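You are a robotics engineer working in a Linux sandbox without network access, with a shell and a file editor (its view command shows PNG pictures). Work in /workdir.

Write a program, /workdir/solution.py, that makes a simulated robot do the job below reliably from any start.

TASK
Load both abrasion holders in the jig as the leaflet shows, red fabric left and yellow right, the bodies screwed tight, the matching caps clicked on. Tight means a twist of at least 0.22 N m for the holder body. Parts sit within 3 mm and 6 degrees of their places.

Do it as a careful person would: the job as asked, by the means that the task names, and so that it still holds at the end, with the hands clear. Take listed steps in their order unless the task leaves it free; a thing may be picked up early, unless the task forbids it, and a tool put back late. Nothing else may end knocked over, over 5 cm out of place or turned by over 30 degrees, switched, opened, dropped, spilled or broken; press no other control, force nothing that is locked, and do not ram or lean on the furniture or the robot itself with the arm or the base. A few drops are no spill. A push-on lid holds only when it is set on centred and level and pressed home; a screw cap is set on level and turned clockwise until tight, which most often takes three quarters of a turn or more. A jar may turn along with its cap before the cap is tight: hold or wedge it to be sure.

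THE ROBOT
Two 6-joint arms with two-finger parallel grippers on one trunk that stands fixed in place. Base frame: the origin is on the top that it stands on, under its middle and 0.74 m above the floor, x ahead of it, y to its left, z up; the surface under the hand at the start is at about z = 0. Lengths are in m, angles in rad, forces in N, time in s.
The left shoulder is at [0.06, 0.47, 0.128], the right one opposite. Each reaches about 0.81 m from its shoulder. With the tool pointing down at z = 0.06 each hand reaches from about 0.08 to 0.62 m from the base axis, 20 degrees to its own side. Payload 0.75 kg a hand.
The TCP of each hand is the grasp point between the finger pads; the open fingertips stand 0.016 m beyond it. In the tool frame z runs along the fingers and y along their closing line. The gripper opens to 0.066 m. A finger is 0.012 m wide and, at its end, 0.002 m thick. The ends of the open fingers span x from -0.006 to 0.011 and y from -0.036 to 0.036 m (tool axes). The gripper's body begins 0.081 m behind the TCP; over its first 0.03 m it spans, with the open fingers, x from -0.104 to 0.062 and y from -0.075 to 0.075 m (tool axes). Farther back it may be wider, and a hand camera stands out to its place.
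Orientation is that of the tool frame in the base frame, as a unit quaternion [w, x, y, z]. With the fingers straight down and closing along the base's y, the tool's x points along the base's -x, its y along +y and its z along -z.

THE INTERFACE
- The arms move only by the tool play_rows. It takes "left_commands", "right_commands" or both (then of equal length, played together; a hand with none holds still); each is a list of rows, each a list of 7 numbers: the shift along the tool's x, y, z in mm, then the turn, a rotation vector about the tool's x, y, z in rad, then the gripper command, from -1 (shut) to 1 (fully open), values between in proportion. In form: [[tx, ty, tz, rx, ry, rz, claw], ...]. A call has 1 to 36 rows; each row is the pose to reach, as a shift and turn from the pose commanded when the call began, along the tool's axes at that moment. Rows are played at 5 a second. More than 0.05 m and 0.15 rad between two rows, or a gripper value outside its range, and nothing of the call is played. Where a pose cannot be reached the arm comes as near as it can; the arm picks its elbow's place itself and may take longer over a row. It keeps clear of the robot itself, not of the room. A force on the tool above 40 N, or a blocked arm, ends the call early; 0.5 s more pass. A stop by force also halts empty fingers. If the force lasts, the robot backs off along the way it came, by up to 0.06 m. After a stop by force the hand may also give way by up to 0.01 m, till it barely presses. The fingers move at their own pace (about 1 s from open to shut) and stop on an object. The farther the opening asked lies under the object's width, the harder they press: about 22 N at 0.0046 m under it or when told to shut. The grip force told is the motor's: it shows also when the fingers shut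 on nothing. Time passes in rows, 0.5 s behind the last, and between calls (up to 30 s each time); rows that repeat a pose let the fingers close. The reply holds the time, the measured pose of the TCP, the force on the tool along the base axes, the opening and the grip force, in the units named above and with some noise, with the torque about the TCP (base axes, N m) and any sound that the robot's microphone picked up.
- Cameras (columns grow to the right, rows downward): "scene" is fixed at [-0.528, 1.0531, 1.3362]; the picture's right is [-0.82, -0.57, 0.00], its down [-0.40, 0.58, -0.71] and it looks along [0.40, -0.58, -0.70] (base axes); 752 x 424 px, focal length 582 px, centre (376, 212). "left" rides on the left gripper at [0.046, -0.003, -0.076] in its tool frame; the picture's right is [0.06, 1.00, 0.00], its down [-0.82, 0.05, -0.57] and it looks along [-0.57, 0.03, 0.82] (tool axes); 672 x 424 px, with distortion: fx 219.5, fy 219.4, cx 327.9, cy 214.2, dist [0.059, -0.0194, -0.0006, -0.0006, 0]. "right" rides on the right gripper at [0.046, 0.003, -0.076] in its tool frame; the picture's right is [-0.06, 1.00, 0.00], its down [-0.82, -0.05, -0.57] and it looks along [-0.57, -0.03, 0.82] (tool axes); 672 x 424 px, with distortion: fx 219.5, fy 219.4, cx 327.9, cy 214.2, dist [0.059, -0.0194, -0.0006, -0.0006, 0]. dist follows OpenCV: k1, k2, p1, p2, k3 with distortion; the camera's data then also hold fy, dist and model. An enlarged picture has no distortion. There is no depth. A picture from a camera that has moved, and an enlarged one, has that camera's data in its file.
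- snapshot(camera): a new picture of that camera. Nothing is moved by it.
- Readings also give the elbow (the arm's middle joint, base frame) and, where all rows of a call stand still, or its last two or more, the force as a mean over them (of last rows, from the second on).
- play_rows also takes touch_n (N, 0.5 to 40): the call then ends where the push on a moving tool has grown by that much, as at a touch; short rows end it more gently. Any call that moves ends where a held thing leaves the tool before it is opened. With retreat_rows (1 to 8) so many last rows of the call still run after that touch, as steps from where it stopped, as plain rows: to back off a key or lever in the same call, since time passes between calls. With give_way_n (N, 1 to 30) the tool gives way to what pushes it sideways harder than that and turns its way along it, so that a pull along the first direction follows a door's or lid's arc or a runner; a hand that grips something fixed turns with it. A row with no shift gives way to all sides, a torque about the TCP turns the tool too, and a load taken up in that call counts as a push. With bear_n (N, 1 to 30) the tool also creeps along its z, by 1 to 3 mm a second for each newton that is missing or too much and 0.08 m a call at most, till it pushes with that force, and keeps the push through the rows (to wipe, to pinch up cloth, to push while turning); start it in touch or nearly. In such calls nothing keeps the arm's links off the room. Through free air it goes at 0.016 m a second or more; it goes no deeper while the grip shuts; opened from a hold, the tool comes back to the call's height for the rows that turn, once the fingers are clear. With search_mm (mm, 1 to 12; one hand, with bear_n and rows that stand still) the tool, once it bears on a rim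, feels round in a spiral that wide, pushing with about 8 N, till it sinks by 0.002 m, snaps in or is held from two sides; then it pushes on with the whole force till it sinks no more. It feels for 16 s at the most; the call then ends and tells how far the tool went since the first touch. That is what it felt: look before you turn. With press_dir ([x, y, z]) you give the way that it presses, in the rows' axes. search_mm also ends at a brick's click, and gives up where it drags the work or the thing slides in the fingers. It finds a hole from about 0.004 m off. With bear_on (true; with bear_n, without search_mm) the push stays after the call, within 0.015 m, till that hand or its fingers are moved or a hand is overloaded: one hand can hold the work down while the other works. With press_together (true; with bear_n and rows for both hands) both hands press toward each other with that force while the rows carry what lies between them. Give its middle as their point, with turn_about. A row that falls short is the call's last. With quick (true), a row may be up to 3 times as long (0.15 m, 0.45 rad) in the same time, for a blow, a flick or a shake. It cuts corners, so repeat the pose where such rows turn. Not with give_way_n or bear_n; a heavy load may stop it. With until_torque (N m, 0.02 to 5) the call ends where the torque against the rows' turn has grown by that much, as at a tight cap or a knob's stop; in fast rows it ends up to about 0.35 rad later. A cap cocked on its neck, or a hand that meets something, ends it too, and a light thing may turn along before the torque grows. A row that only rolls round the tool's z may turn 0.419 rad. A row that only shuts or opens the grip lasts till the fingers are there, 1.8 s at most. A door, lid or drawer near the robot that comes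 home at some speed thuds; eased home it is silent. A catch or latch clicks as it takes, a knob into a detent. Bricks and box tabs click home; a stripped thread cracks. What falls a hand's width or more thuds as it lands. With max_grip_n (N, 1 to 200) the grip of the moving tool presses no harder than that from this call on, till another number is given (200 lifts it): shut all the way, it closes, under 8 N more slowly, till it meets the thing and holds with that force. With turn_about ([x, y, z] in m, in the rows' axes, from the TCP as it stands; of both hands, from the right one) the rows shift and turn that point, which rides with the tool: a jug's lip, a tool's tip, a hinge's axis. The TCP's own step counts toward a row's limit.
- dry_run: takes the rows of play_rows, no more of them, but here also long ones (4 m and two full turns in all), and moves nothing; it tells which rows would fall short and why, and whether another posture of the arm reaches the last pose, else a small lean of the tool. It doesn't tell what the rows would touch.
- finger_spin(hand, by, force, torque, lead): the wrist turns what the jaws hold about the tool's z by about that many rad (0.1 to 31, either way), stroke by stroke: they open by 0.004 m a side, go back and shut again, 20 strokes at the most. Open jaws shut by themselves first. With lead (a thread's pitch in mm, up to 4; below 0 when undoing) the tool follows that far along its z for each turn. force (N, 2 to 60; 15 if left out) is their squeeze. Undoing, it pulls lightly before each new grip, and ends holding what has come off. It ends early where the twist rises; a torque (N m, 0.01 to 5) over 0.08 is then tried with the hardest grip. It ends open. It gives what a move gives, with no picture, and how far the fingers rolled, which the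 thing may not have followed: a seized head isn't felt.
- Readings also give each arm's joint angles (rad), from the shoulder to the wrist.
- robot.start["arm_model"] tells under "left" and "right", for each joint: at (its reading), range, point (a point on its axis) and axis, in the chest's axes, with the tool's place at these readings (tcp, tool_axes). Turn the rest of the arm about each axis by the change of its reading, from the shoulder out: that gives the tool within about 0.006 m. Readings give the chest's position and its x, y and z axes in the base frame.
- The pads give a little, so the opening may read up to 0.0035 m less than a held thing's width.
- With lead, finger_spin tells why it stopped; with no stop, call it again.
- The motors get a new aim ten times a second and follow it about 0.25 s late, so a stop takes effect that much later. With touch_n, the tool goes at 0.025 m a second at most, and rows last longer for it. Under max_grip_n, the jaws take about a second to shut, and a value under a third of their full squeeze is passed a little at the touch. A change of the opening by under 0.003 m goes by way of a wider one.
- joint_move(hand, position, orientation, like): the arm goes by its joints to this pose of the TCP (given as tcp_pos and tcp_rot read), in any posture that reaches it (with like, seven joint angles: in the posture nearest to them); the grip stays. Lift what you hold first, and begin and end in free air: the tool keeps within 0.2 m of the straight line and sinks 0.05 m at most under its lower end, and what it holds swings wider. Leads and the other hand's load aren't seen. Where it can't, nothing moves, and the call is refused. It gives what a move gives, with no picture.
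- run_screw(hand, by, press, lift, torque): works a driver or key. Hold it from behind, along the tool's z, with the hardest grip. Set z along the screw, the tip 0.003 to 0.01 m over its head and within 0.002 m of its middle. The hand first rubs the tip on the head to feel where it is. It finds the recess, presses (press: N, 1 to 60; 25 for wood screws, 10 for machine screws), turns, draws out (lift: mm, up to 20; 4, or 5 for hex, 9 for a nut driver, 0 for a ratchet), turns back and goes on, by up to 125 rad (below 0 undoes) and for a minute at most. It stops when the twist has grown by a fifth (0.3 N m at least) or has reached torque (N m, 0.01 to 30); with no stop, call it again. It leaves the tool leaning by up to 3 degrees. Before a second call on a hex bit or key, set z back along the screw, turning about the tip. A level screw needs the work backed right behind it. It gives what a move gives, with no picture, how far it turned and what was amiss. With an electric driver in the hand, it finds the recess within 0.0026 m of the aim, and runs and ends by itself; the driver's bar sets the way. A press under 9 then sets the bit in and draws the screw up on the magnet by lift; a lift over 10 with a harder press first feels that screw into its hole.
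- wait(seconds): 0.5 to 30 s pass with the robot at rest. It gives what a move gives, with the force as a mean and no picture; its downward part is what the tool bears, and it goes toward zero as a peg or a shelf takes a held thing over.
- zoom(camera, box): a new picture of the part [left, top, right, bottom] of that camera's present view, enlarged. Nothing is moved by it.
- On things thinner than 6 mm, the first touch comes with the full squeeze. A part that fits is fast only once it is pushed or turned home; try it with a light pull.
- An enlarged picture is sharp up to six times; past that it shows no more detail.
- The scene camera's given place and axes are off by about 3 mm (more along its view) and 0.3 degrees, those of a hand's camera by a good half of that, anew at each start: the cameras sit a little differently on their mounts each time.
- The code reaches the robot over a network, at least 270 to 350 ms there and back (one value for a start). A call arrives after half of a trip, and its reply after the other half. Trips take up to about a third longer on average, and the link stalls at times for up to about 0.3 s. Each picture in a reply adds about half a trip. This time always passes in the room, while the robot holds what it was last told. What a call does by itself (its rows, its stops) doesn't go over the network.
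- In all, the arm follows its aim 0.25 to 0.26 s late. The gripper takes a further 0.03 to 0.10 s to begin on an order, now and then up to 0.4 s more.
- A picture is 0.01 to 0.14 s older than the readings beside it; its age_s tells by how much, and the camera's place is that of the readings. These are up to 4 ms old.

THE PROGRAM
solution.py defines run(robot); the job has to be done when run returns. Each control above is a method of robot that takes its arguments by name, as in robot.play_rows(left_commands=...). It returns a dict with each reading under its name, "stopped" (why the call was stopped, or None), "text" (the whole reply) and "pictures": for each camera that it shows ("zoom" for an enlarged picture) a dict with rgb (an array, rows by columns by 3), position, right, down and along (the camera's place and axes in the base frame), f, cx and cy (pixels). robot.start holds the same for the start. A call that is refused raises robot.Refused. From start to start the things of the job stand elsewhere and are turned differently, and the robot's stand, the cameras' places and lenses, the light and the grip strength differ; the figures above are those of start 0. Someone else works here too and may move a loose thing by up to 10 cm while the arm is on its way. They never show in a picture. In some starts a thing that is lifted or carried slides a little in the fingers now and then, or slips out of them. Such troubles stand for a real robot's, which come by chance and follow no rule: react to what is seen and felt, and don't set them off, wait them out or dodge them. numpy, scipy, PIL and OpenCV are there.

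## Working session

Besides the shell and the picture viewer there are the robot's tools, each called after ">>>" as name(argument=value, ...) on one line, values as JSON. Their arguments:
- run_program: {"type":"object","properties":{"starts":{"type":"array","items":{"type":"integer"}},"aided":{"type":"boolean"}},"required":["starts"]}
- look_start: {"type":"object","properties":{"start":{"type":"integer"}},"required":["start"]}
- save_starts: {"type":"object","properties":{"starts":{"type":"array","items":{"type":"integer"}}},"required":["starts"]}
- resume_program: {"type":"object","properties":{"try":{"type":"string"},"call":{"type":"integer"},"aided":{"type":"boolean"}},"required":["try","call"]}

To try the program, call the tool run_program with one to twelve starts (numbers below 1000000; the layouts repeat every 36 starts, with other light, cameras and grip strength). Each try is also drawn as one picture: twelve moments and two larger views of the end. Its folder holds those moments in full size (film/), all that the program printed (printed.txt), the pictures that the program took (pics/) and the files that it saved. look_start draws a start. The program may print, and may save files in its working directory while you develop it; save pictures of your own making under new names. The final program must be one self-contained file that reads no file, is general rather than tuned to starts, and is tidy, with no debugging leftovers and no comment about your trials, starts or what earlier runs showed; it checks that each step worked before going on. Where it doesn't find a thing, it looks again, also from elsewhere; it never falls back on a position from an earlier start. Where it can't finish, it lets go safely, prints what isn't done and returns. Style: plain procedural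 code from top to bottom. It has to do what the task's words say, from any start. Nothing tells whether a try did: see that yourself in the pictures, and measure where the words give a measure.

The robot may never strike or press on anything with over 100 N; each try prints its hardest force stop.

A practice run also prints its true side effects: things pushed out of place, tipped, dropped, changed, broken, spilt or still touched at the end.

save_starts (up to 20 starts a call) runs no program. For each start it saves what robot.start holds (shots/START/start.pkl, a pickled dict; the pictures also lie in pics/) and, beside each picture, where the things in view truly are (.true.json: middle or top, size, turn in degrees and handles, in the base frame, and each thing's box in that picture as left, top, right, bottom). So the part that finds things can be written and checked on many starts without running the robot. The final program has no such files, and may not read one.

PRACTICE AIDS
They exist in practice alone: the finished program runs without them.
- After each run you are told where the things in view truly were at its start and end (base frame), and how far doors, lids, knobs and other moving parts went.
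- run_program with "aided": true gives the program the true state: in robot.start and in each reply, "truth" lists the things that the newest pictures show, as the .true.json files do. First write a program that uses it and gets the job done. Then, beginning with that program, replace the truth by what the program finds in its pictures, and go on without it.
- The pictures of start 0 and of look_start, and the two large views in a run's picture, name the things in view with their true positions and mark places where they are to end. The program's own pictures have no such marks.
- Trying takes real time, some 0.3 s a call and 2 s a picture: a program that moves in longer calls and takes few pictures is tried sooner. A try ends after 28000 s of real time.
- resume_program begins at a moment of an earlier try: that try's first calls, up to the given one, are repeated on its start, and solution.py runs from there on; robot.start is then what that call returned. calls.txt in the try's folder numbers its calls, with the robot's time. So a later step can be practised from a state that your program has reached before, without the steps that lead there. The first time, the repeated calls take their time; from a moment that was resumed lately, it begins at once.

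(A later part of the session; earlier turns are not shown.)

View /workdir/runs/001_start0/pics/001_zoom.png

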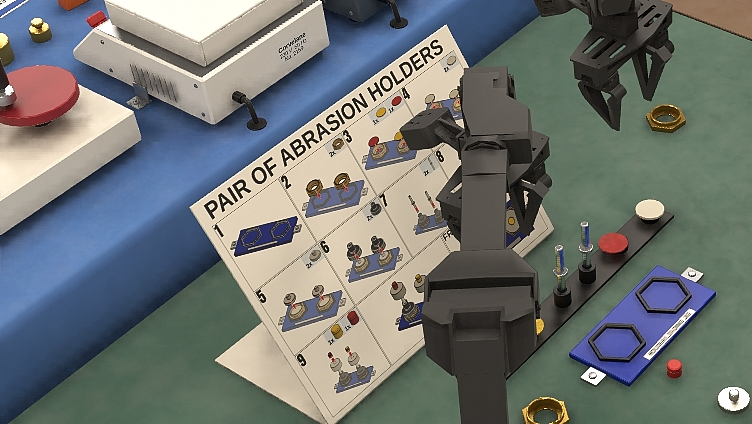

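View /workdir/runs/001_start0/pics/002_zoom.png

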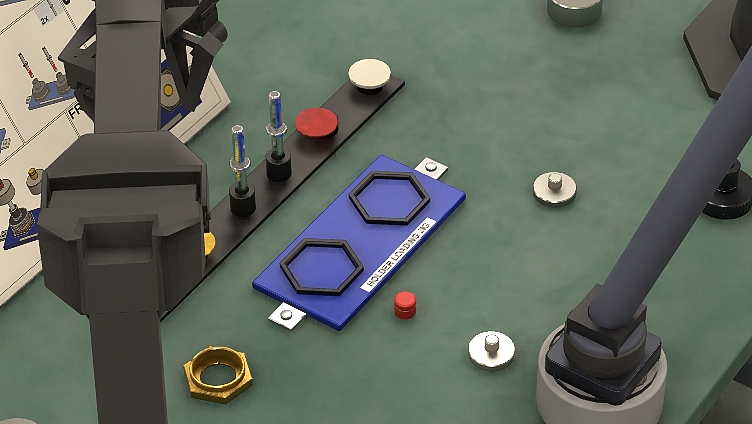

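View /workdir/runs/001_start0/pics/003_zoom.png

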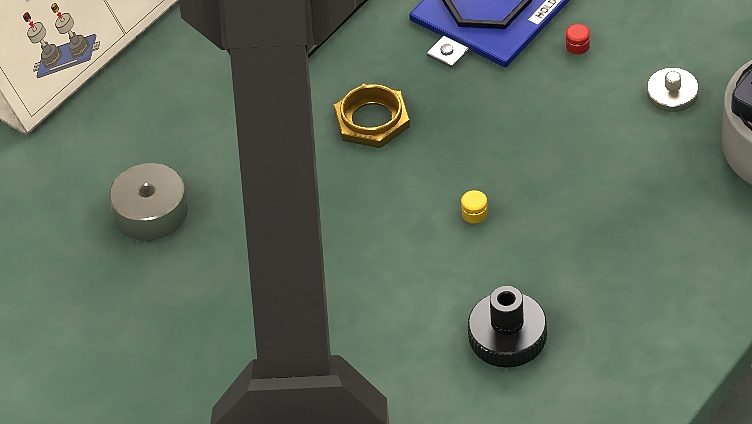

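View /workdir/runs/001_start0/pics/005_zoom.png

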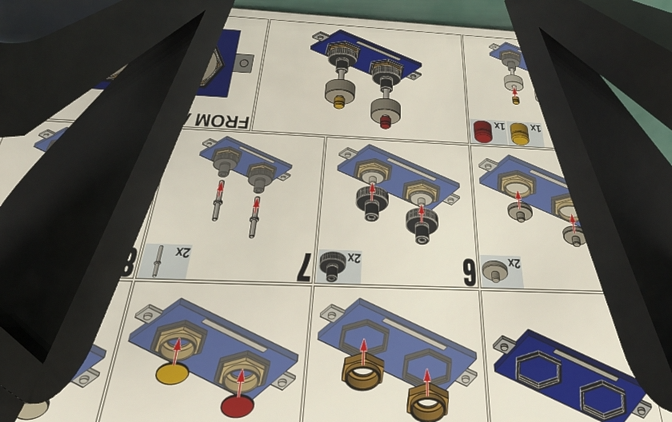

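View /workdir/runs/001_start0/pics/006_zoom.png

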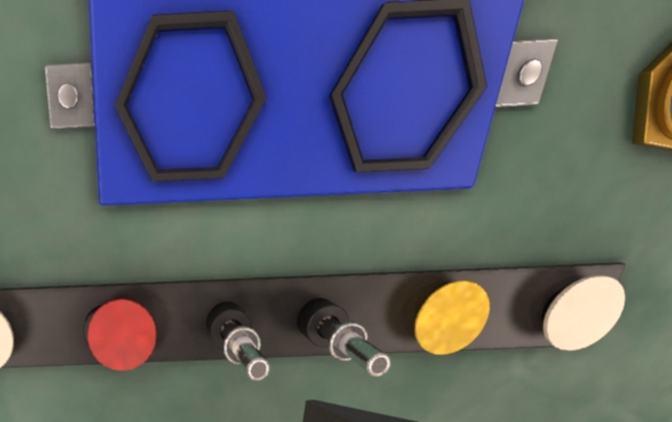

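View /workdir/runs/001_start0/film.png

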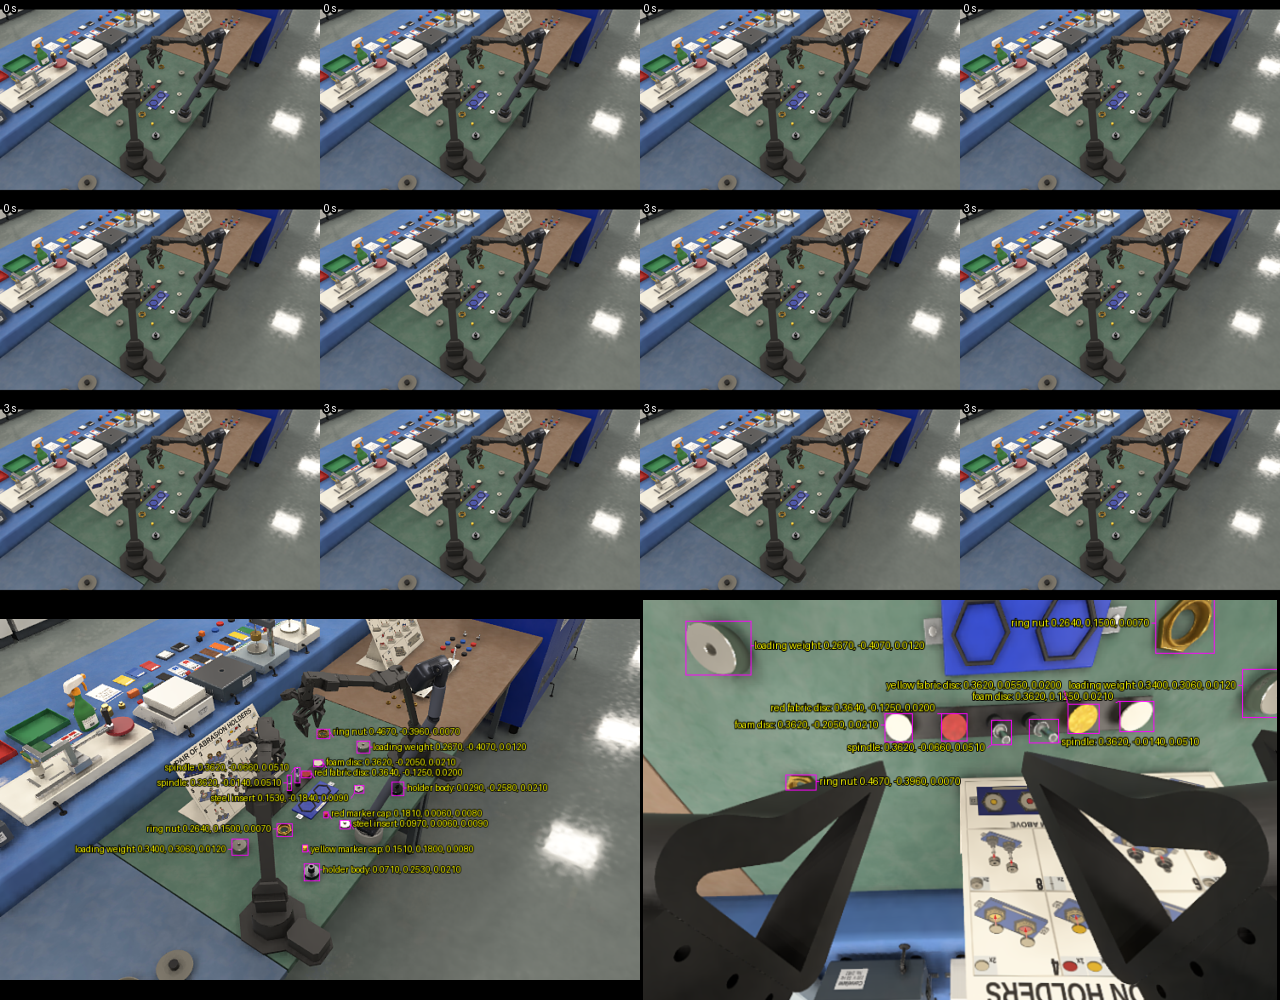

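```bash
cd /workdir; ls shots/1 shots/1/pics; cat > /tmp/a.py <<'EOF'
import pickle, json, numpy as np, glob
from PIL import Image
ims=[]
for s in range(20):
    st=pickle.load(open(f'shots/{s}/start.pkl','rb'))
    c=st['pictures']['scene']
    print(s, st['left_tcp_pos'], st['right_tcp_pos'], c['position'], c['f'], st['chest position'], st['arm_model']['left']['point'][1])
    ims.append(c['rgb'])
    T={}
    for f in glob.glob(f'shots/{s}/pics/*.true.json'):
        for t in json.load(open(f))['things']:
            T[(t['name'],tuple(t['centre']))]=t
    print('   ', '; '.join(f"{k[0]} {k[1][0]:.3f},{k[1][1]:.3f}" + (f" y{T[k]['yaw']}" if 'spin' in k[0] else '') for k in sorted(T)))
for j in range(0,20,6):
    a=ims[j:j+6]
    while len(a)<6: a.append(np.zeros_like(a[0]))
    Image.fromarray(np.vstack([np.hstack(a[i:i+2]) for i in range(0,6,2)])).save(f'/tmp/m{j}.png')
EOF
python3 /tmp/a.py
```

```text
shots/1:
pics
start.pkl

shots/1/pics:
000_left.json
000_left.png
000_left.true.json
000_right.json
000_right.png
000_right.true.json
000_scene.json
000_scene.png
000_scene.true.json
0 [0.3392, 0.1025, 0.2104] [0.3323, -0.123, 0.2559] [-0.528   1.0531  1.3362] 582.5 [0.0002, -0.0001, 0.1279] [0.06, 0.47, 0.0]
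    foam disc 0.362,-0.205; foam disc 0.362,0.125; holder body 0.029,-0.258; holder body 0.071,0.253; loading weight 0.267,-0.407; loading weight 0.340,0.306; red fabric disc 0.364,-0.125; red marker cap 0.181,0.006; ring nut 0.264,0.150; ring nut 0.467,-0.396; spindle 0.362,-0.066 y90.0; spindle 0.362,-0.014 y90.0; steel insert 0.097,0.006; steel insert 0.153,-0.184; yellow fabric disc 0.362,0.055; yellow marker cap 0.151,0.180
1 [0.367, 0.4345, 0.275] [0.2899, 0.0061, 0.2097] [-0.1186  0.0181  1.0903] 449.0 [-0.0, -0.0001, 0.1281] [0.06, 0.47, 0.0]
    foam disc 0.361,-0.084; foam disc 0.362,0.225; holder body 0.136,0.025; holder body 0.501,0.280; loading weight 0.065,0.246; loading weight 0.200,-0.217; red fabric disc 0.364,-0.018; red marker cap 0.313,-0.023; ring nut 0.309,0.294; ring nut 0.310,-0.111; spindle 0.362,0.034 y90.0; spindle 0.362,0.086 y90.0; steel insert 0.139,-0.302; steel insert 0.305,0.445; yellow fabric disc 0.362,0.152; yellow marker cap 0.204,0.275
2 [0.353, 0.0277, 0.2093] [0.3858, -0.345, 0.2753] [-0.2298  0.5856  0.6706] 513.5 [-0.0, -0.0001, 0.128] [0.06, 0.47, 0.0]
    foam disc 0.362,-0.255; foam disc 0.362,0.075; holder body 0.206,0.187; holder body 0.367,-0.535; loading weight 0.301,0.330; loading weight 0.493,-0.366; red fabric disc 0.361,-0.187; red marker cap 0.226,-0.232; ring nut 0.244,-0.564; ring nut 0.350,0.218; spindle 0.362,-0.116 y90.0; spindle 0.362,-0.064 y90.0; steel insert 0.147,0.013; steel insert 0.272,-0.430; yellow fabric disc 0.363,0.015; yellow marker cap 0.106,0.128
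3 [0.3008, 0.2912, 0.3121] [0.3533, -0.026, 0.2096] [-0.1603  0.1751  1.362 ] 582.5 [-0.0001, -0.0002, 0.128] [0.06, 0.47, 0.0]
    foam disc 0.362,0.125; foam disc 0.363,-0.206; holder body 0.110,0.239; holder body 0.290,-0.468; loading weight 0.148,-0.063; loading weight 0.414,-0.325; red fabric disc 0.364,-0.112; red marker cap 0.141,-0.322; ring nut 0.050,-0.114; ring nut 0.189,0.137; spindle 0.362,-0.066 y90.0; spindle 0.362,-0.014 y90.0; steel insert 0.299,-0.266; steel insert 0.306,0.300; yellow fabric disc 0.362,0.055; yellow marker cap 0.272,0.242
4 [0.3451, 0.081, 0.2508] [0.3658, -0.2029, 0.2121] [ 0.0166 -0.1644  1.1045] 459.2 [0.0001, -0.0001, 0.128] [0.06, 0.47, 0.0]
    foam disc 0.362,-0.205; foam disc 0.366,0.121; holder body 0.158,0.274; holder body 0.372,-0.506; loading weight 0.251,0.279; loading weight 0.428,-0.311; red fabric disc 0.364,-0.141; red marker cap 0.137,-0.143; ring nut 0.112,0.093; ring nut 0.284,-0.217; spindle 0.362,-0.066 y90.0; spindle 0.362,-0.014 y90.0; steel insert 0.196,-0.426; steel insert 0.248,0.160; yellow fabric disc 0.362,0.055; yellow marker cap 0.126,-0.017
5 [0.339, 0.1016, 0.2111] [0.3206, -0.1512, 0.2713] [ 0.006  -0.2295  1.032 ] 582.5 [-0.0001, 0.0, 0.1279] [0.06, 0.47, 0.0]
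    foam disc 0.362,-0.205; foam disc 0.362,0.125; holder body 0.345,0.291; holder body 0.429,-0.335; loading weight 0.217,-0.402; loading weight 0.236,0.329; red fabric disc 0.362,-0.135; red marker cap 0.239,-0.183; ring nut 0.134,0.111; ring nut 0.230,-0.304; spindle 0.362,-0.066 y90.0; spindle 0.362,-0.014 y90.0; steel insert 0.305,-0.158; steel insert 0.425,0.041; yellow fabric disc 0.362,0.055; yellow marker cap 0.152,-0.097
6 [0.3658, 0.4417, 0.2976] [0.396, -0.4703, 0.2048] [-0.0785 -0.0416  1.1303] 570.7 [-0.0001, -0.0001, 0.1281] [0.06, 0.47, 0.0]
    foam disc 0.359,-0.081; foam disc 0.362,0.225; holder body 0.271,-0.347; holder body 0.297,0.302; loading weight 0.206,0.314; loading weight 0.395,-0.192; red fabric disc 0.362,-0.017; red marker cap 0.224,-0.081; ring nut 0.118,0.036; ring nut 0.262,0.443; spindle 0.362,0.034 y90.0; spindle 0.362,0.086 y90.0; steel insert 0.097,0.279; steel insert 0.252,-0.165; yellow fabric disc 0.362,0.155; yellow marker cap 0.125,0.224
7 [0.3298, 0.4742, 0.2735] [0.3959, -0.4702, 0.2045] [-0.1758 -0.0157  1.1331] 513.7 [-0.0001, -0.0, 0.1279] [0.06, 0.47, 0.0]
    foam disc 0.308,0.173; foam disc 0.314,-0.137; holder body 0.047,0.295; holder body 0.348,-0.286; loading weight 0.079,-0.296; loading weight 0.218,0.186; red fabric disc 0.313,-0.064; red marker cap 0.353,-0.395; ring nut 0.104,0.003; ring nut 0.405,0.296; spindle 0.312,-0.016 y90.0; spindle 0.312,0.036 y90.0; steel insert 0.183,0.250; steel insert 0.200,-0.228; yellow fabric disc 0.312,0.097; yellow marker cap 0.260,0.296
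8 [0.3285, 0.2597, 0.2502] [0.3485, -0.0635, 0.2345] [-0.1958  0.0154  1.0493] 451.4 [0.0001, 0.0, 0.128] [0.06, 0.47, 0.0]
    foam disc 0.362,-0.205; foam disc 0.366,0.133; holder body 0.049,0.319; holder body 0.346,-0.319; loading weight 0.147,0.011; loading weight 0.225,-0.376; red fabric disc 0.360,-0.138; red marker cap 0.234,-0.319; ring nut 0.071,0.177; ring nut 0.132,-0.210; spindle 0.362,-0.066 y90.0; spindle 0.362,-0.014 y90.0; steel insert 0.040,-0.255; steel insert 0.273,0.199; yellow fabric disc 0.361,0.065; yellow marker cap 0.448,0.153
9 [0.3478, 0.233, 0.2372] [0.3512, -0.048, 0.2091] [-0.0299 -0.4719  0.8746] 470.7 [0.0001, 0.0001, 0.1278] [0.06, 0.47, 0.0]
    foam disc 0.358,0.215; foam disc 0.362,-0.105; holder body 0.243,-0.237; holder body 0.293,0.292; loading weight 0.112,0.055; loading weight 0.376,0.465; red fabric disc 0.362,-0.035; red marker cap 0.336,-0.306; ring nut 0.275,-0.339; ring nut 0.285,0.204; spindle 0.362,0.034 y90.0; spindle 0.362,0.086 y90.0; steel insert 0.365,-0.202; steel insert 0.414,0.389; yellow fabric disc 0.361,0.159; yellow marker cap 0.420,0.253
10 [0.314, 0.3271, 0.2376] [0.3958, -0.4701, 0.2047] [-0.0668 -0.0858  1.1622] 532.6 [0.0001, -0.0003, 0.128] [0.06, 0.47, 0.0]
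    foam disc 0.362,-0.105; foam disc 0.362,0.225; holder body 0.086,0.168; holder body 0.234,-0.180; loading weight 0.289,0.221; loading weight 0.312,-0.325; red fabric disc 0.360,-0.028; red marker cap 0.319,-0.162; ring nut 0.189,-0.357; ring nut 0.257,0.521; spindle 0.362,0.034 y90.0; spindle 0.362,0.086 y90.0; steel insert 0.151,-0.136; steel insert 0.358,0.350; yellow fabric disc 0.359,0.158; yellow marker cap 0.164,0.325
11 [0.3528, 0.0335, 0.2096] [0.2931, -0.199, 0.2875] [-0.6034  1.0295  1.0792] 582.5 [-0.0, 0.0001, 0.1279] [0.06, 0.47, 0.0]
    foam disc 0.360,-0.194; foam disc 0.362,0.126; holder body 0.138,-0.227; holder body 0.184,0.142; loading weight 0.128,0.035; loading weight 0.413,-0.462; red fabric disc 0.360,-0.138; red marker cap 0.486,-0.298; ring nut 0.175,-0.123; ring nut 0.192,-0.471; spindle 0.362,-0.066 y90.0; spindle 0.362,-0.014 y90.0; steel insert 0.177,-0.310; steel insert 0.255,0.181; yellow fabric disc 0.363,0.041; yellow marker cap 0.491,0.221
12 [0.2852, 0.0536, 0.2633] [0.3097, -0.1712, 0.2601] [-0.1307 -0.2517  1.3242] 582.5 [-0.0001, 0.0, 0.1281] [0.06, 0.47, 0.0]
    foam disc 0.361,-0.206; foam disc 0.367,0.131; holder body 0.137,-0.164; holder body 0.445,0.146; loading weight 0.134,-0.083; loading weight 0.198,0.349; red fabric disc 0.361,-0.122; red marker cap 0.420,-0.192; ring nut 0.096,-0.297; ring nut 0.168,0.129; spindle 0.362,-0.066 y90.0; spindle 0.362,-0.014 y90.0; steel insert 0.229,-0.297; steel insert 0.258,0.117; yellow fabric disc 0.362,0.055; yellow marker cap 0.315,0.019
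13 [0.3258, 0.2631, 0.2976] [0.2893, -0.0156, 0.21] [-0.1362  0.0833  1.0656] 507.2 [-0.0002, 0.0, 0.128] [0.06, 0.47, 0.0]
    foam disc 0.362,-0.105; foam disc 0.362,0.210; holder body 0.244,-0.137; holder body 0.280,0.422; loading weight 0.298,-0.279; loading weight 0.386,0.301; red fabric disc 0.364,-0.020; red marker cap 0.419,0.062; ring nut 0.058,-0.144; ring nut 0.113,0.020; spindle 0.362,0.034 y90.0; spindle 0.362,0.086 y90.0; steel insert 0.274,-0.404; steel insert 0.416,0.392; yellow fabric disc 0.362,0.155; yellow marker cap 0.128,0.235
14 [0.3195, 0.3316, 0.2809] [0.3536, -0.025, 0.2097] [-0.1338 -0.2735  1.4138] 582.5 [0.0, -0.0001, 0.1281] [0.06, 0.47, 0.0]
    foam disc 0.361,0.101; foam disc 0.362,-0.205; holder body 0.214,-0.434; holder body 0.255,0.330; loading weight 0.161,-0.112; loading weight 0.423,0.238; red fabric disc 0.362,-0.135; red marker cap 0.363,-0.465; ring nut 0.124,0.259; ring nut 0.165,-0.039; spindle 0.362,-0.066 y90.0; spindle 0.362,-0.014 y90.0; steel insert 0.255,0.240; steel insert 0.420,-0.176; yellow fabric disc 0.363,0.041; yellow marker cap 0.244,0.141
15 [0.3495, 0.23, 0.2121] [0.2888, -0.0205, 0.2095] [-0.1258 -0.0357  1.0378] 582.5 [-0.0, -0.0001, 0.128] [0.06, 0.47, 0.0]
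    foam disc 0.362,-0.198; foam disc 0.363,0.109; holder body 0.324,-0.394; holder body 0.457,0.284; loading weight 0.235,0.221; loading weight 0.260,-0.472; red fabric disc 0.364,-0.136; red marker cap 0.225,-0.286; ring nut 0.091,-0.080; ring nut 0.292,0.342; spindle 0.362,-0.066 y90.0; spindle 0.362,-0.014 y90.0; steel insert 0.193,-0.092; steel insert 0.199,-0.218; yellow fabric disc 0.362,0.055; yellow marker cap 0.093,0.191
16 [0.3161, 0.4297, 0.2893] [0.3961, -0.4701, 0.2043] [0.0033 0.1051 1.1219] 481.4 [-0.0002, -0.0, 0.1279] [0.06, 0.47, 0.0]
    foam disc 0.360,0.219; foam disc 0.362,-0.105; holder body 0.233,0.374; holder body 0.305,-0.320; loading weight 0.140,0.197; loading weight 0.320,-0.194; red fabric disc 0.362,-0.039; red marker cap 0.285,-0.083; ring nut 0.148,0.035; ring nut 0.340,0.385; spindle 0.362,0.034 y90.0; spindle 0.362,0.086 y90.0; steel insert 0.108,-0.209; steel insert 0.294,0.225; yellow fabric disc 0.361,0.156; yellow marker cap 0.078,0.335
17 [0.3256, 0.2635, 0.2739] [0.3516, -0.0424, 0.2098] [-0.0161 -0.0948  1.1203] 533.7 [-0.0001, 0.0001, 0.1279] [0.06, 0.47, 0.0]
    foam disc 0.362,0.125; foam disc 0.366,-0.207; holder body 0.199,0.427; holder body 0.201,-0.470; loading weight 0.173,0.176; loading weight 0.395,-0.299; red fabric disc 0.365,-0.122; red marker cap 0.221,-0.283; ring nut 0.063,-0.214; ring nut 0.272,0.125; spindle 0.362,-0.066 y90.0; spindle 0.362,-0.014 y90.0; steel insert 0.431,-0.065; steel insert 0.475,0.294; yellow fabric disc 0.359,0.062; yellow marker cap 0.158,0.080
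18 [0.2918, 0.2021, 0.295] [0.332, -0.1239, 0.2367] [-0.0191 -0.1654  1.0825] 485.4 [0.0, -0.0001, 0.128] [0.06, 0.47, 0.0]
    foam disc 0.360,-0.207; foam disc 0.363,0.117; holder body 0.015,-0.322; holder body 0.279,0.239; loading weight 0.146,-0.106; loading weight 0.267,0.404; red fabric disc 0.362,-0.135; red marker cap 0.412,-0.165; ring nut 0.021,0.145; ring nut 0.192,-0.343; spindle 0.362,-0.066 y90.0; spindle 0.362,-0.014 y90.0; steel insert 0.277,-0.259; steel insert 0.376,0.198; yellow fabric disc 0.362,0.055; yellow marker cap 0.344,0.303
19 [0.2616, 0.4002, 0.3424] [0.3957, -0.4699, 0.2044] [-0.4693 -1.0155  0.8567] 582.5 [-0.0, 0.0001, 0.1278] [0.06, 0.47, 0.0]
    foam disc 0.360,-0.109; foam disc 0.360,0.217; holder body 0.182,0.285; holder body 0.235,-0.121; loading weight 0.476,-0.273; loading weight 0.515,0.342; red fabric disc 0.364,-0.032; red marker cap 0.305,-0.357; ring nut 0.152,-0.120; ring nut 0.300,0.297; spindle 0.362,0.034 y90.0; spindle 0.362,0.086 y90.0; steel insert 0.044,0.331; steel insert 0.156,0.090; yellow fabric disc 0.362,0.155; yellow marker cap 0.419,0.077
```

View /tmp/m0.png

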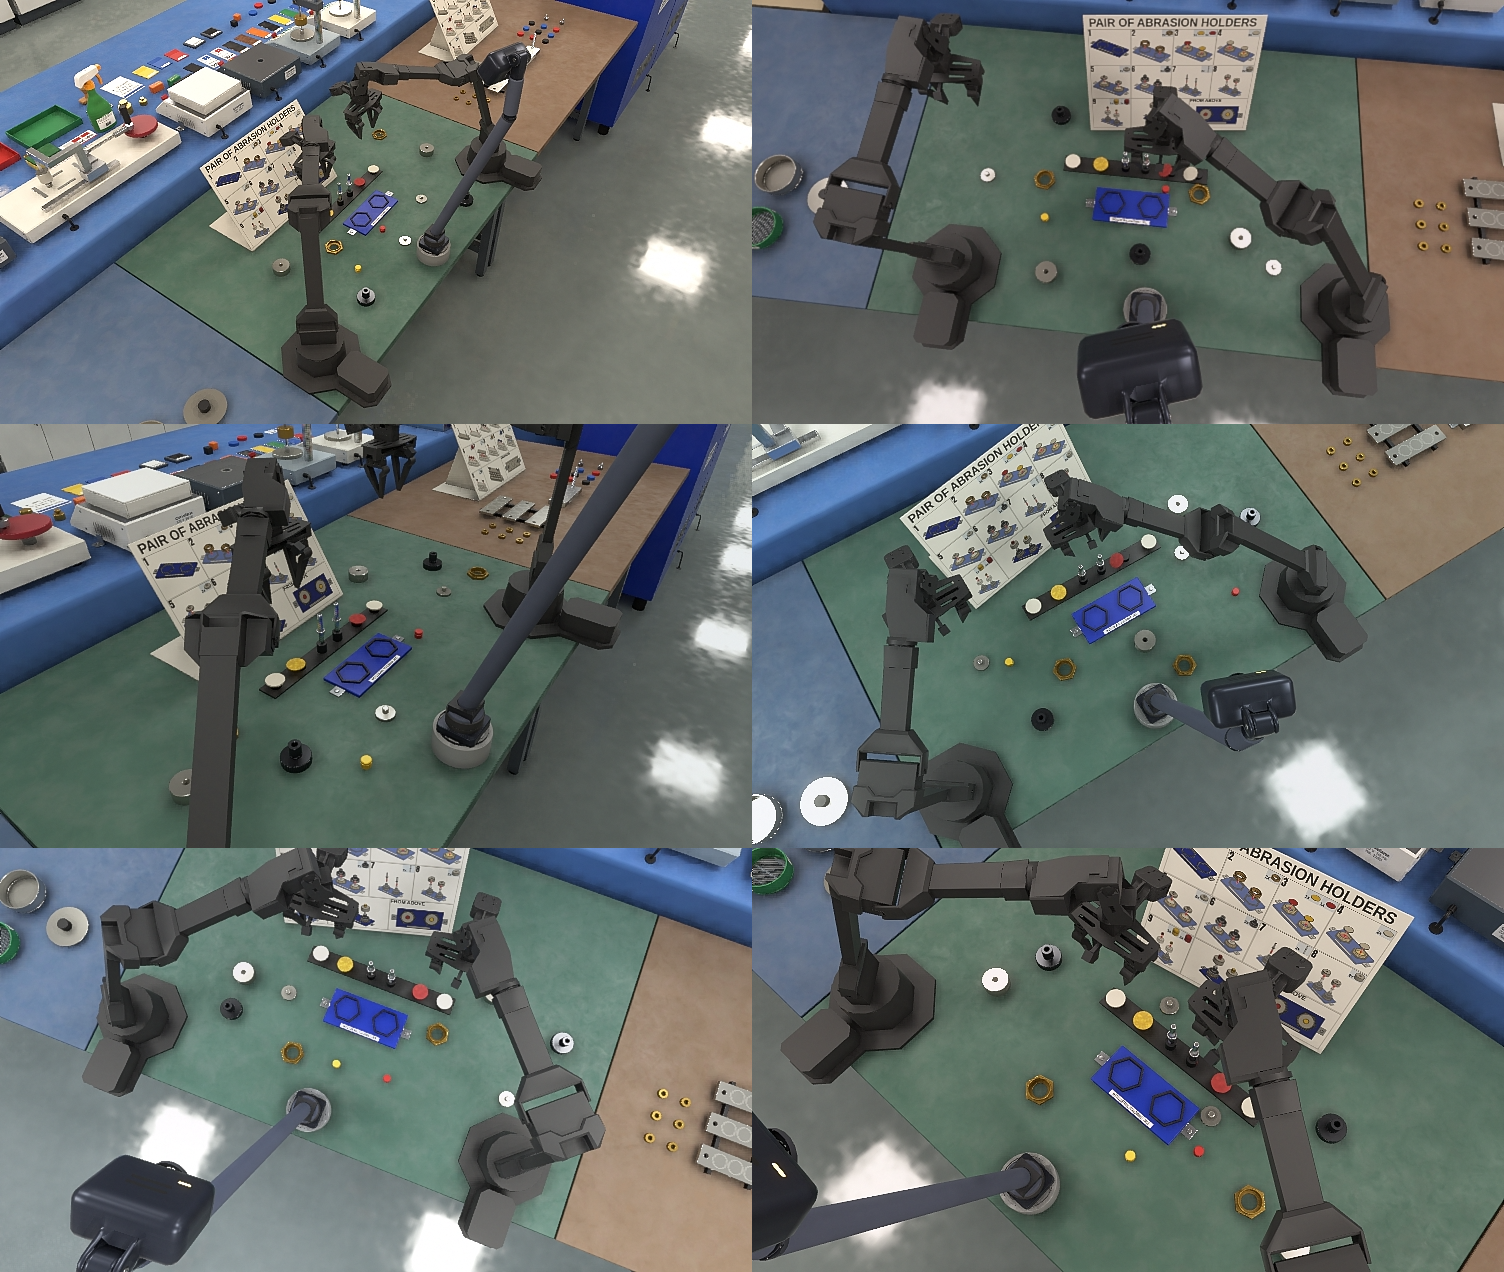

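View /tmp/m6.png

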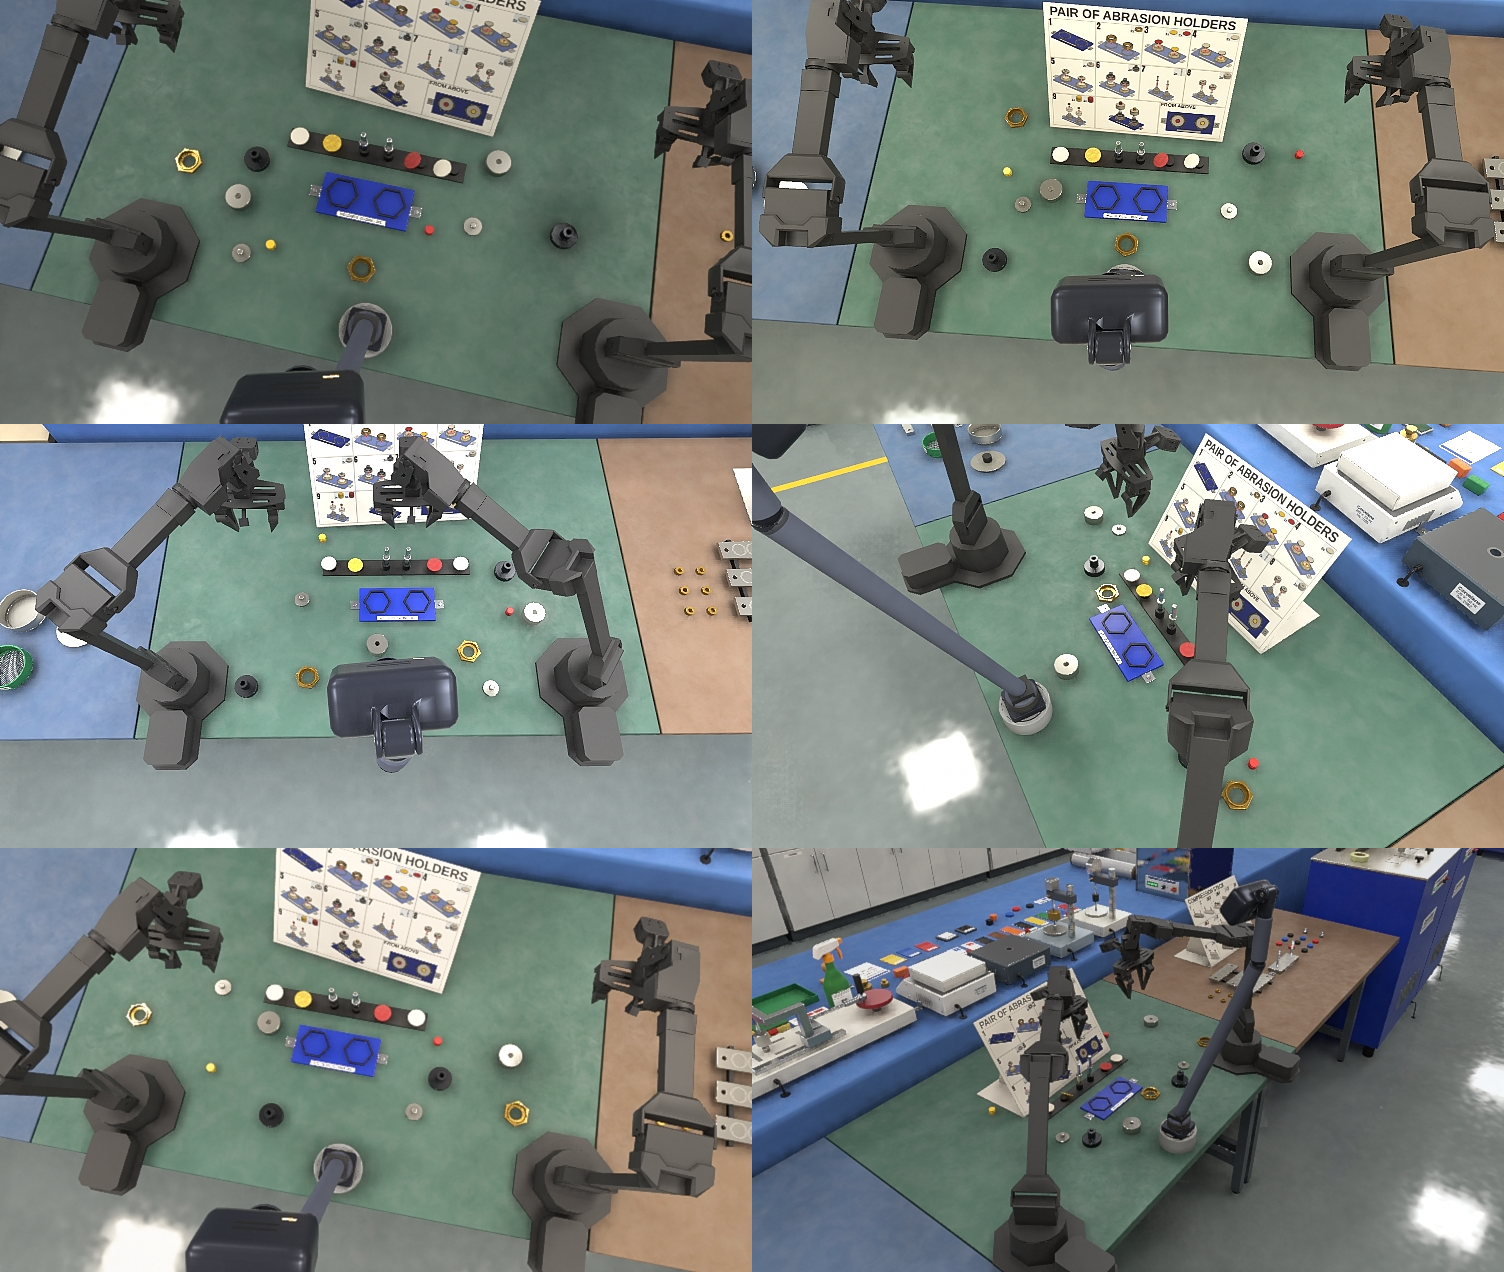

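View /tmp/m12.png

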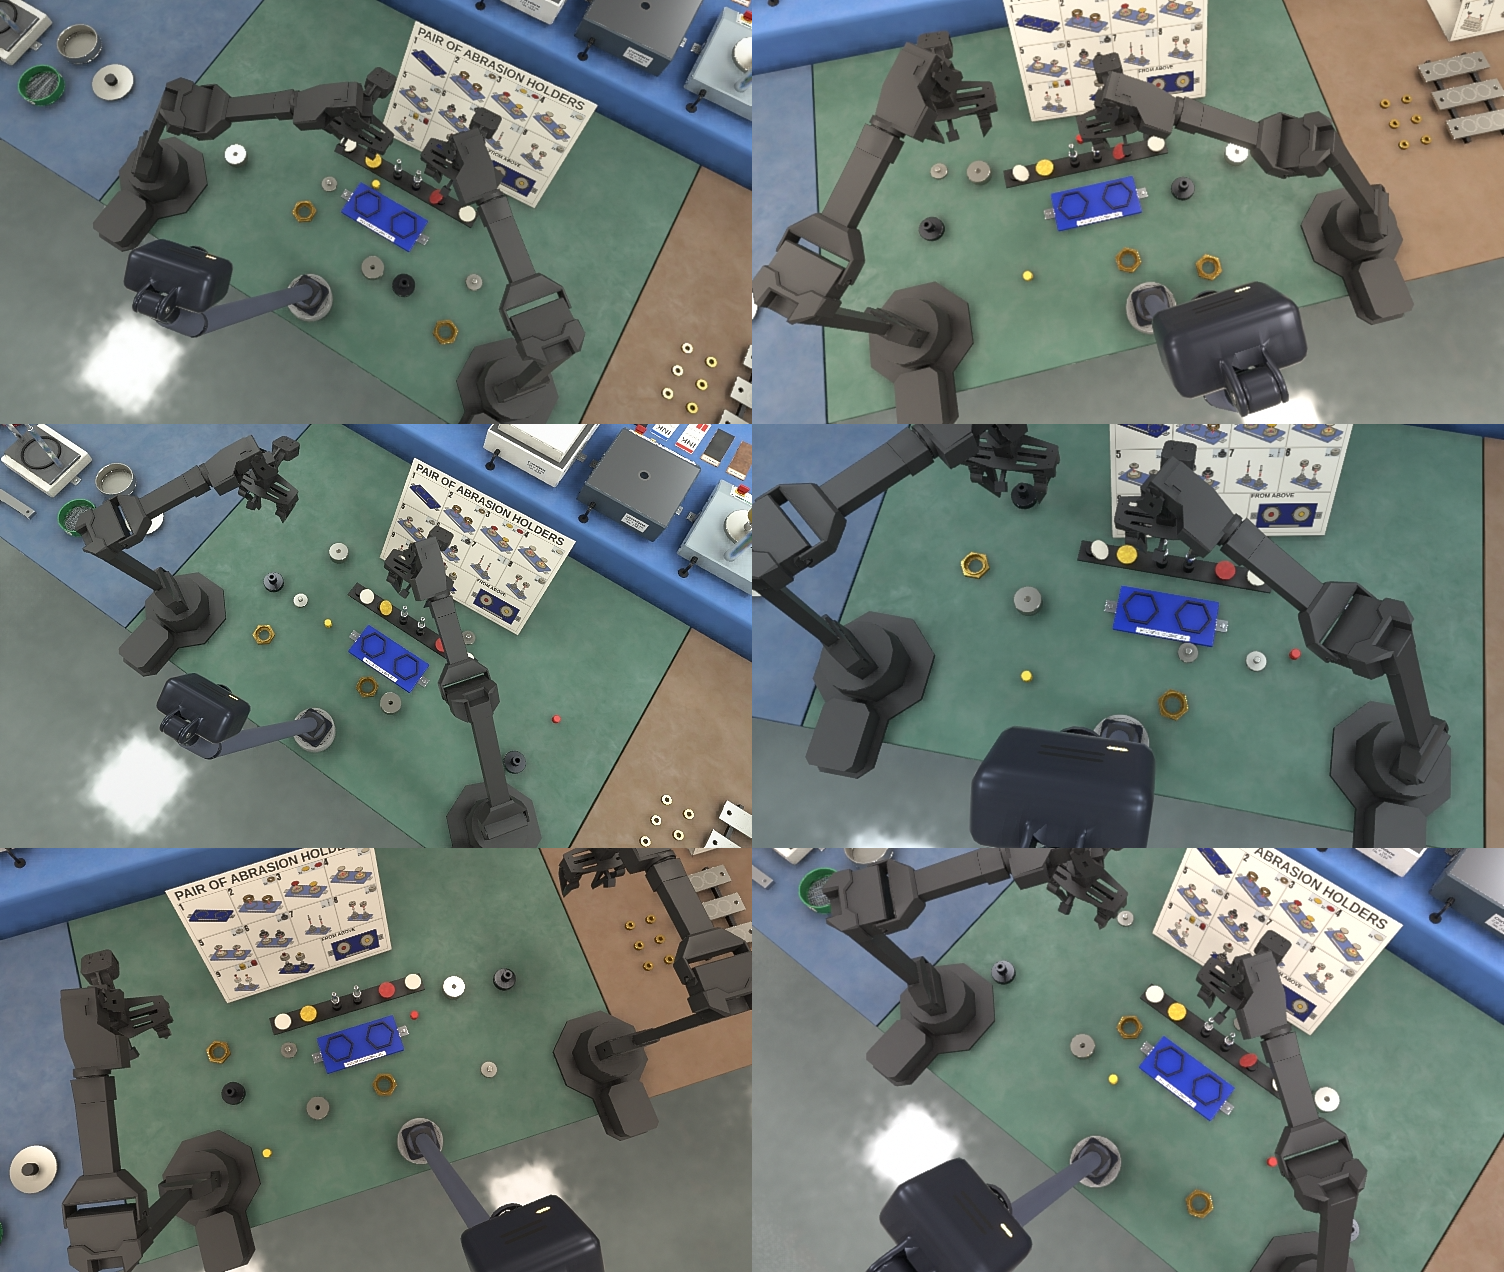

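```bash
cd /workdir; cat > /tmp/a.py <<'EOF'
import pickle, json, numpy as np, glob
for s in range(20):
    T={}
    for f in glob.glob(f'shots/{s}/pics/*.true.json'):
        for t in json.load(open(f))['things']:
            T[(t['name'],tuple(t['centre']))]=t
    print(s, len(T), '; '.join(f"{k[0][:6]} {T[k]['centre']} t{T[k].get('tilt')} {T[k].get('foot_top_z')}" for k in sorted(T) if T[k].get('tilt',1)>0))
EOF
python3 /tmp/a.py
cat > solution.py <<'EOF'
def run(robot):
    for b in ([285,0,505,145],[292,15,400,65],[395,15,500,65],[292,55,400,105],[395,55,500,105],[292,92,400,142],[395,92,500,142],[325,175,430,230],[292,135,380,180],[375,135,463,180]):
        robot.zoom(camera='scene', box=b)
EOF
```

```text
0 16 
1 16 foam d [0.361, -0.084, 0.015] t29 [0.003, 0.028]; red fa [0.364, -0.018, 0.016] t34 [0.003, 0.03]
2 16 
3 16 red fa [0.364, -0.112, 0.014] t26 [0.003, 0.025]
4 16 
5 16 
6 16 foam d [0.359, -0.081, 0.015] t26 [0.003, 0.026]; red fa [0.362, -0.017, 0.016] t33 [0.005, 0.027]
7 16 foam d [0.314, -0.137, 0.017] t33 [0.002, 0.031]; red fa [0.313, -0.064, 0.015] t29 [0.003, 0.027]
8 16 
9 16 
10 16 
11 16 yellow [0.363, 0.041, 0.018] t42 [0.002, 0.034]
12 16 red fa [0.361, -0.122, 0.018] t43 [0.002, 0.035]
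13 16 foam d [0.362, 0.21, 0.018] t39 [0.004, 0.032]; red fa [0.364, -0.02, 0.017] t37 [0.002, 0.032]
14 16 foam d [0.361, 0.101, 0.015] t27 [0.003, 0.026]; yellow [0.363, 0.041, 0.018] t41 [0.004, 0.032]
15 16 foam d [0.363, 0.109, 0.017] t37 [0.003, 0.032]
16 16 
17 16 red fa [0.365, -0.122, 0.018] t44 [0.002, 0.035]
18 16 
19 16 
```

>>> run_program(starts=[7], aided=true)

```text
start 7: the program ran to its end; ended at 5 s after 10 calls; force stops 0; side effects: none; picture: runs/003_start7/film.png
truly, at the start (base frame, m): ring nut middle [0.405, 0.296, 0.007], turned 163.0 degrees; red fabric disc middle [0.313, -0.064, 0.015], turned 94.0 degrees; foam disc middle [0.308, 0.173, 0.021], turned 92.0 degrees; steel insert middle [0.183, 0.25, 0.009], turned 5.0 degrees; spindle middle [0.312, 0.036, 0.051], turned 90.0 degrees; loading weight middle [0.218, 0.186, 0.012], turned -94.0 degrees; ring nut middle [0.104, 0.003, 0.007], turned -125.0 degrees; yellow fabric disc middle [0.312, 0.097, 0.02], turned 90.0 degrees; foam disc middle [0.314, -0.137, 0.017], turned 98.0 degrees; steel insert middle [0.2, -0.228, 0.009], turned -52.0 degrees; spindle middle [0.312, -0.016, 0.051], turned 90.0 degrees; loading weight middle [0.079, -0.296, 0.012], turned -104.0 degrees; holder body middle [0.047, 0.295, 0.021], turned 22.0 degrees; red marker cap middle [0.353, -0.395, 0.008], turned -44.0 degrees; holder body middle [0.348, -0.286, 0.021], turned -115.0 degrees; yellow marker cap middle [0.26, 0.296, 0.008], turned -141.0 degrees
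truly, at the end (base frame, m): ring nut middle [0.405, 0.296, 0.007], turned 163.0 degrees; red fabric disc middle [0.313, -0.064, 0.015], turned 94.0 degrees; foam disc middle [0.308, 0.173, 0.021], turned 92.0 degrees; steel insert middle [0.183, 0.25, 0.009], turned 5.0 degrees; spindle middle [0.312, 0.036, 0.051], turned 90.0 degrees; loading weight middle [0.218, 0.186, 0.012], turned -94.0 degrees; ring nut middle [0.104, 0.003, 0.007], turned -125.0 degrees; yellow fabric disc middle [0.312, 0.097, 0.02], turned 90.0 degrees; foam disc middle [0.314, -0.137, 0.017], turned 98.0 degrees; steel insert middle [0.2, -0.228, 0.009], turned -52.0 degrees; spindle middle [0.312, -0.016, 0.051], turned 90.0 degrees; loading weight middle [0.079, -0.296, 0.012], turned -104.0 degrees; holder body middle [0.047, 0.295, 0.021], turned 22.0 degrees; red marker cap middle [0.353, -0.395, 0.008], turned -44.0 degrees; holder body middle [0.348, -0.286, 0.021], turned -115.0 degrees; yellow marker cap middle [0.26, 0.296, 0.008], turned -141.0 degrees
```

```bash
cd /workdir; python3 -c "
from PIL import Image
import numpy as np
L=lambda i:np.array(Image.open(f'runs/003_start7/pics/{i:03d}_zoom.png').convert('RGB'))
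Image.fromarray(np.vstack([np.hstack([L(i),L(i+1)]) for i in (2,4,6)])).save('/tmp/m.png')
Image.fromarray(np.vstack([np.hstack([L(9),L(10)]),np.hstack([L(8),L(1)])])).save('/tmp/m2.png')
"
```

```text
(no output)
```

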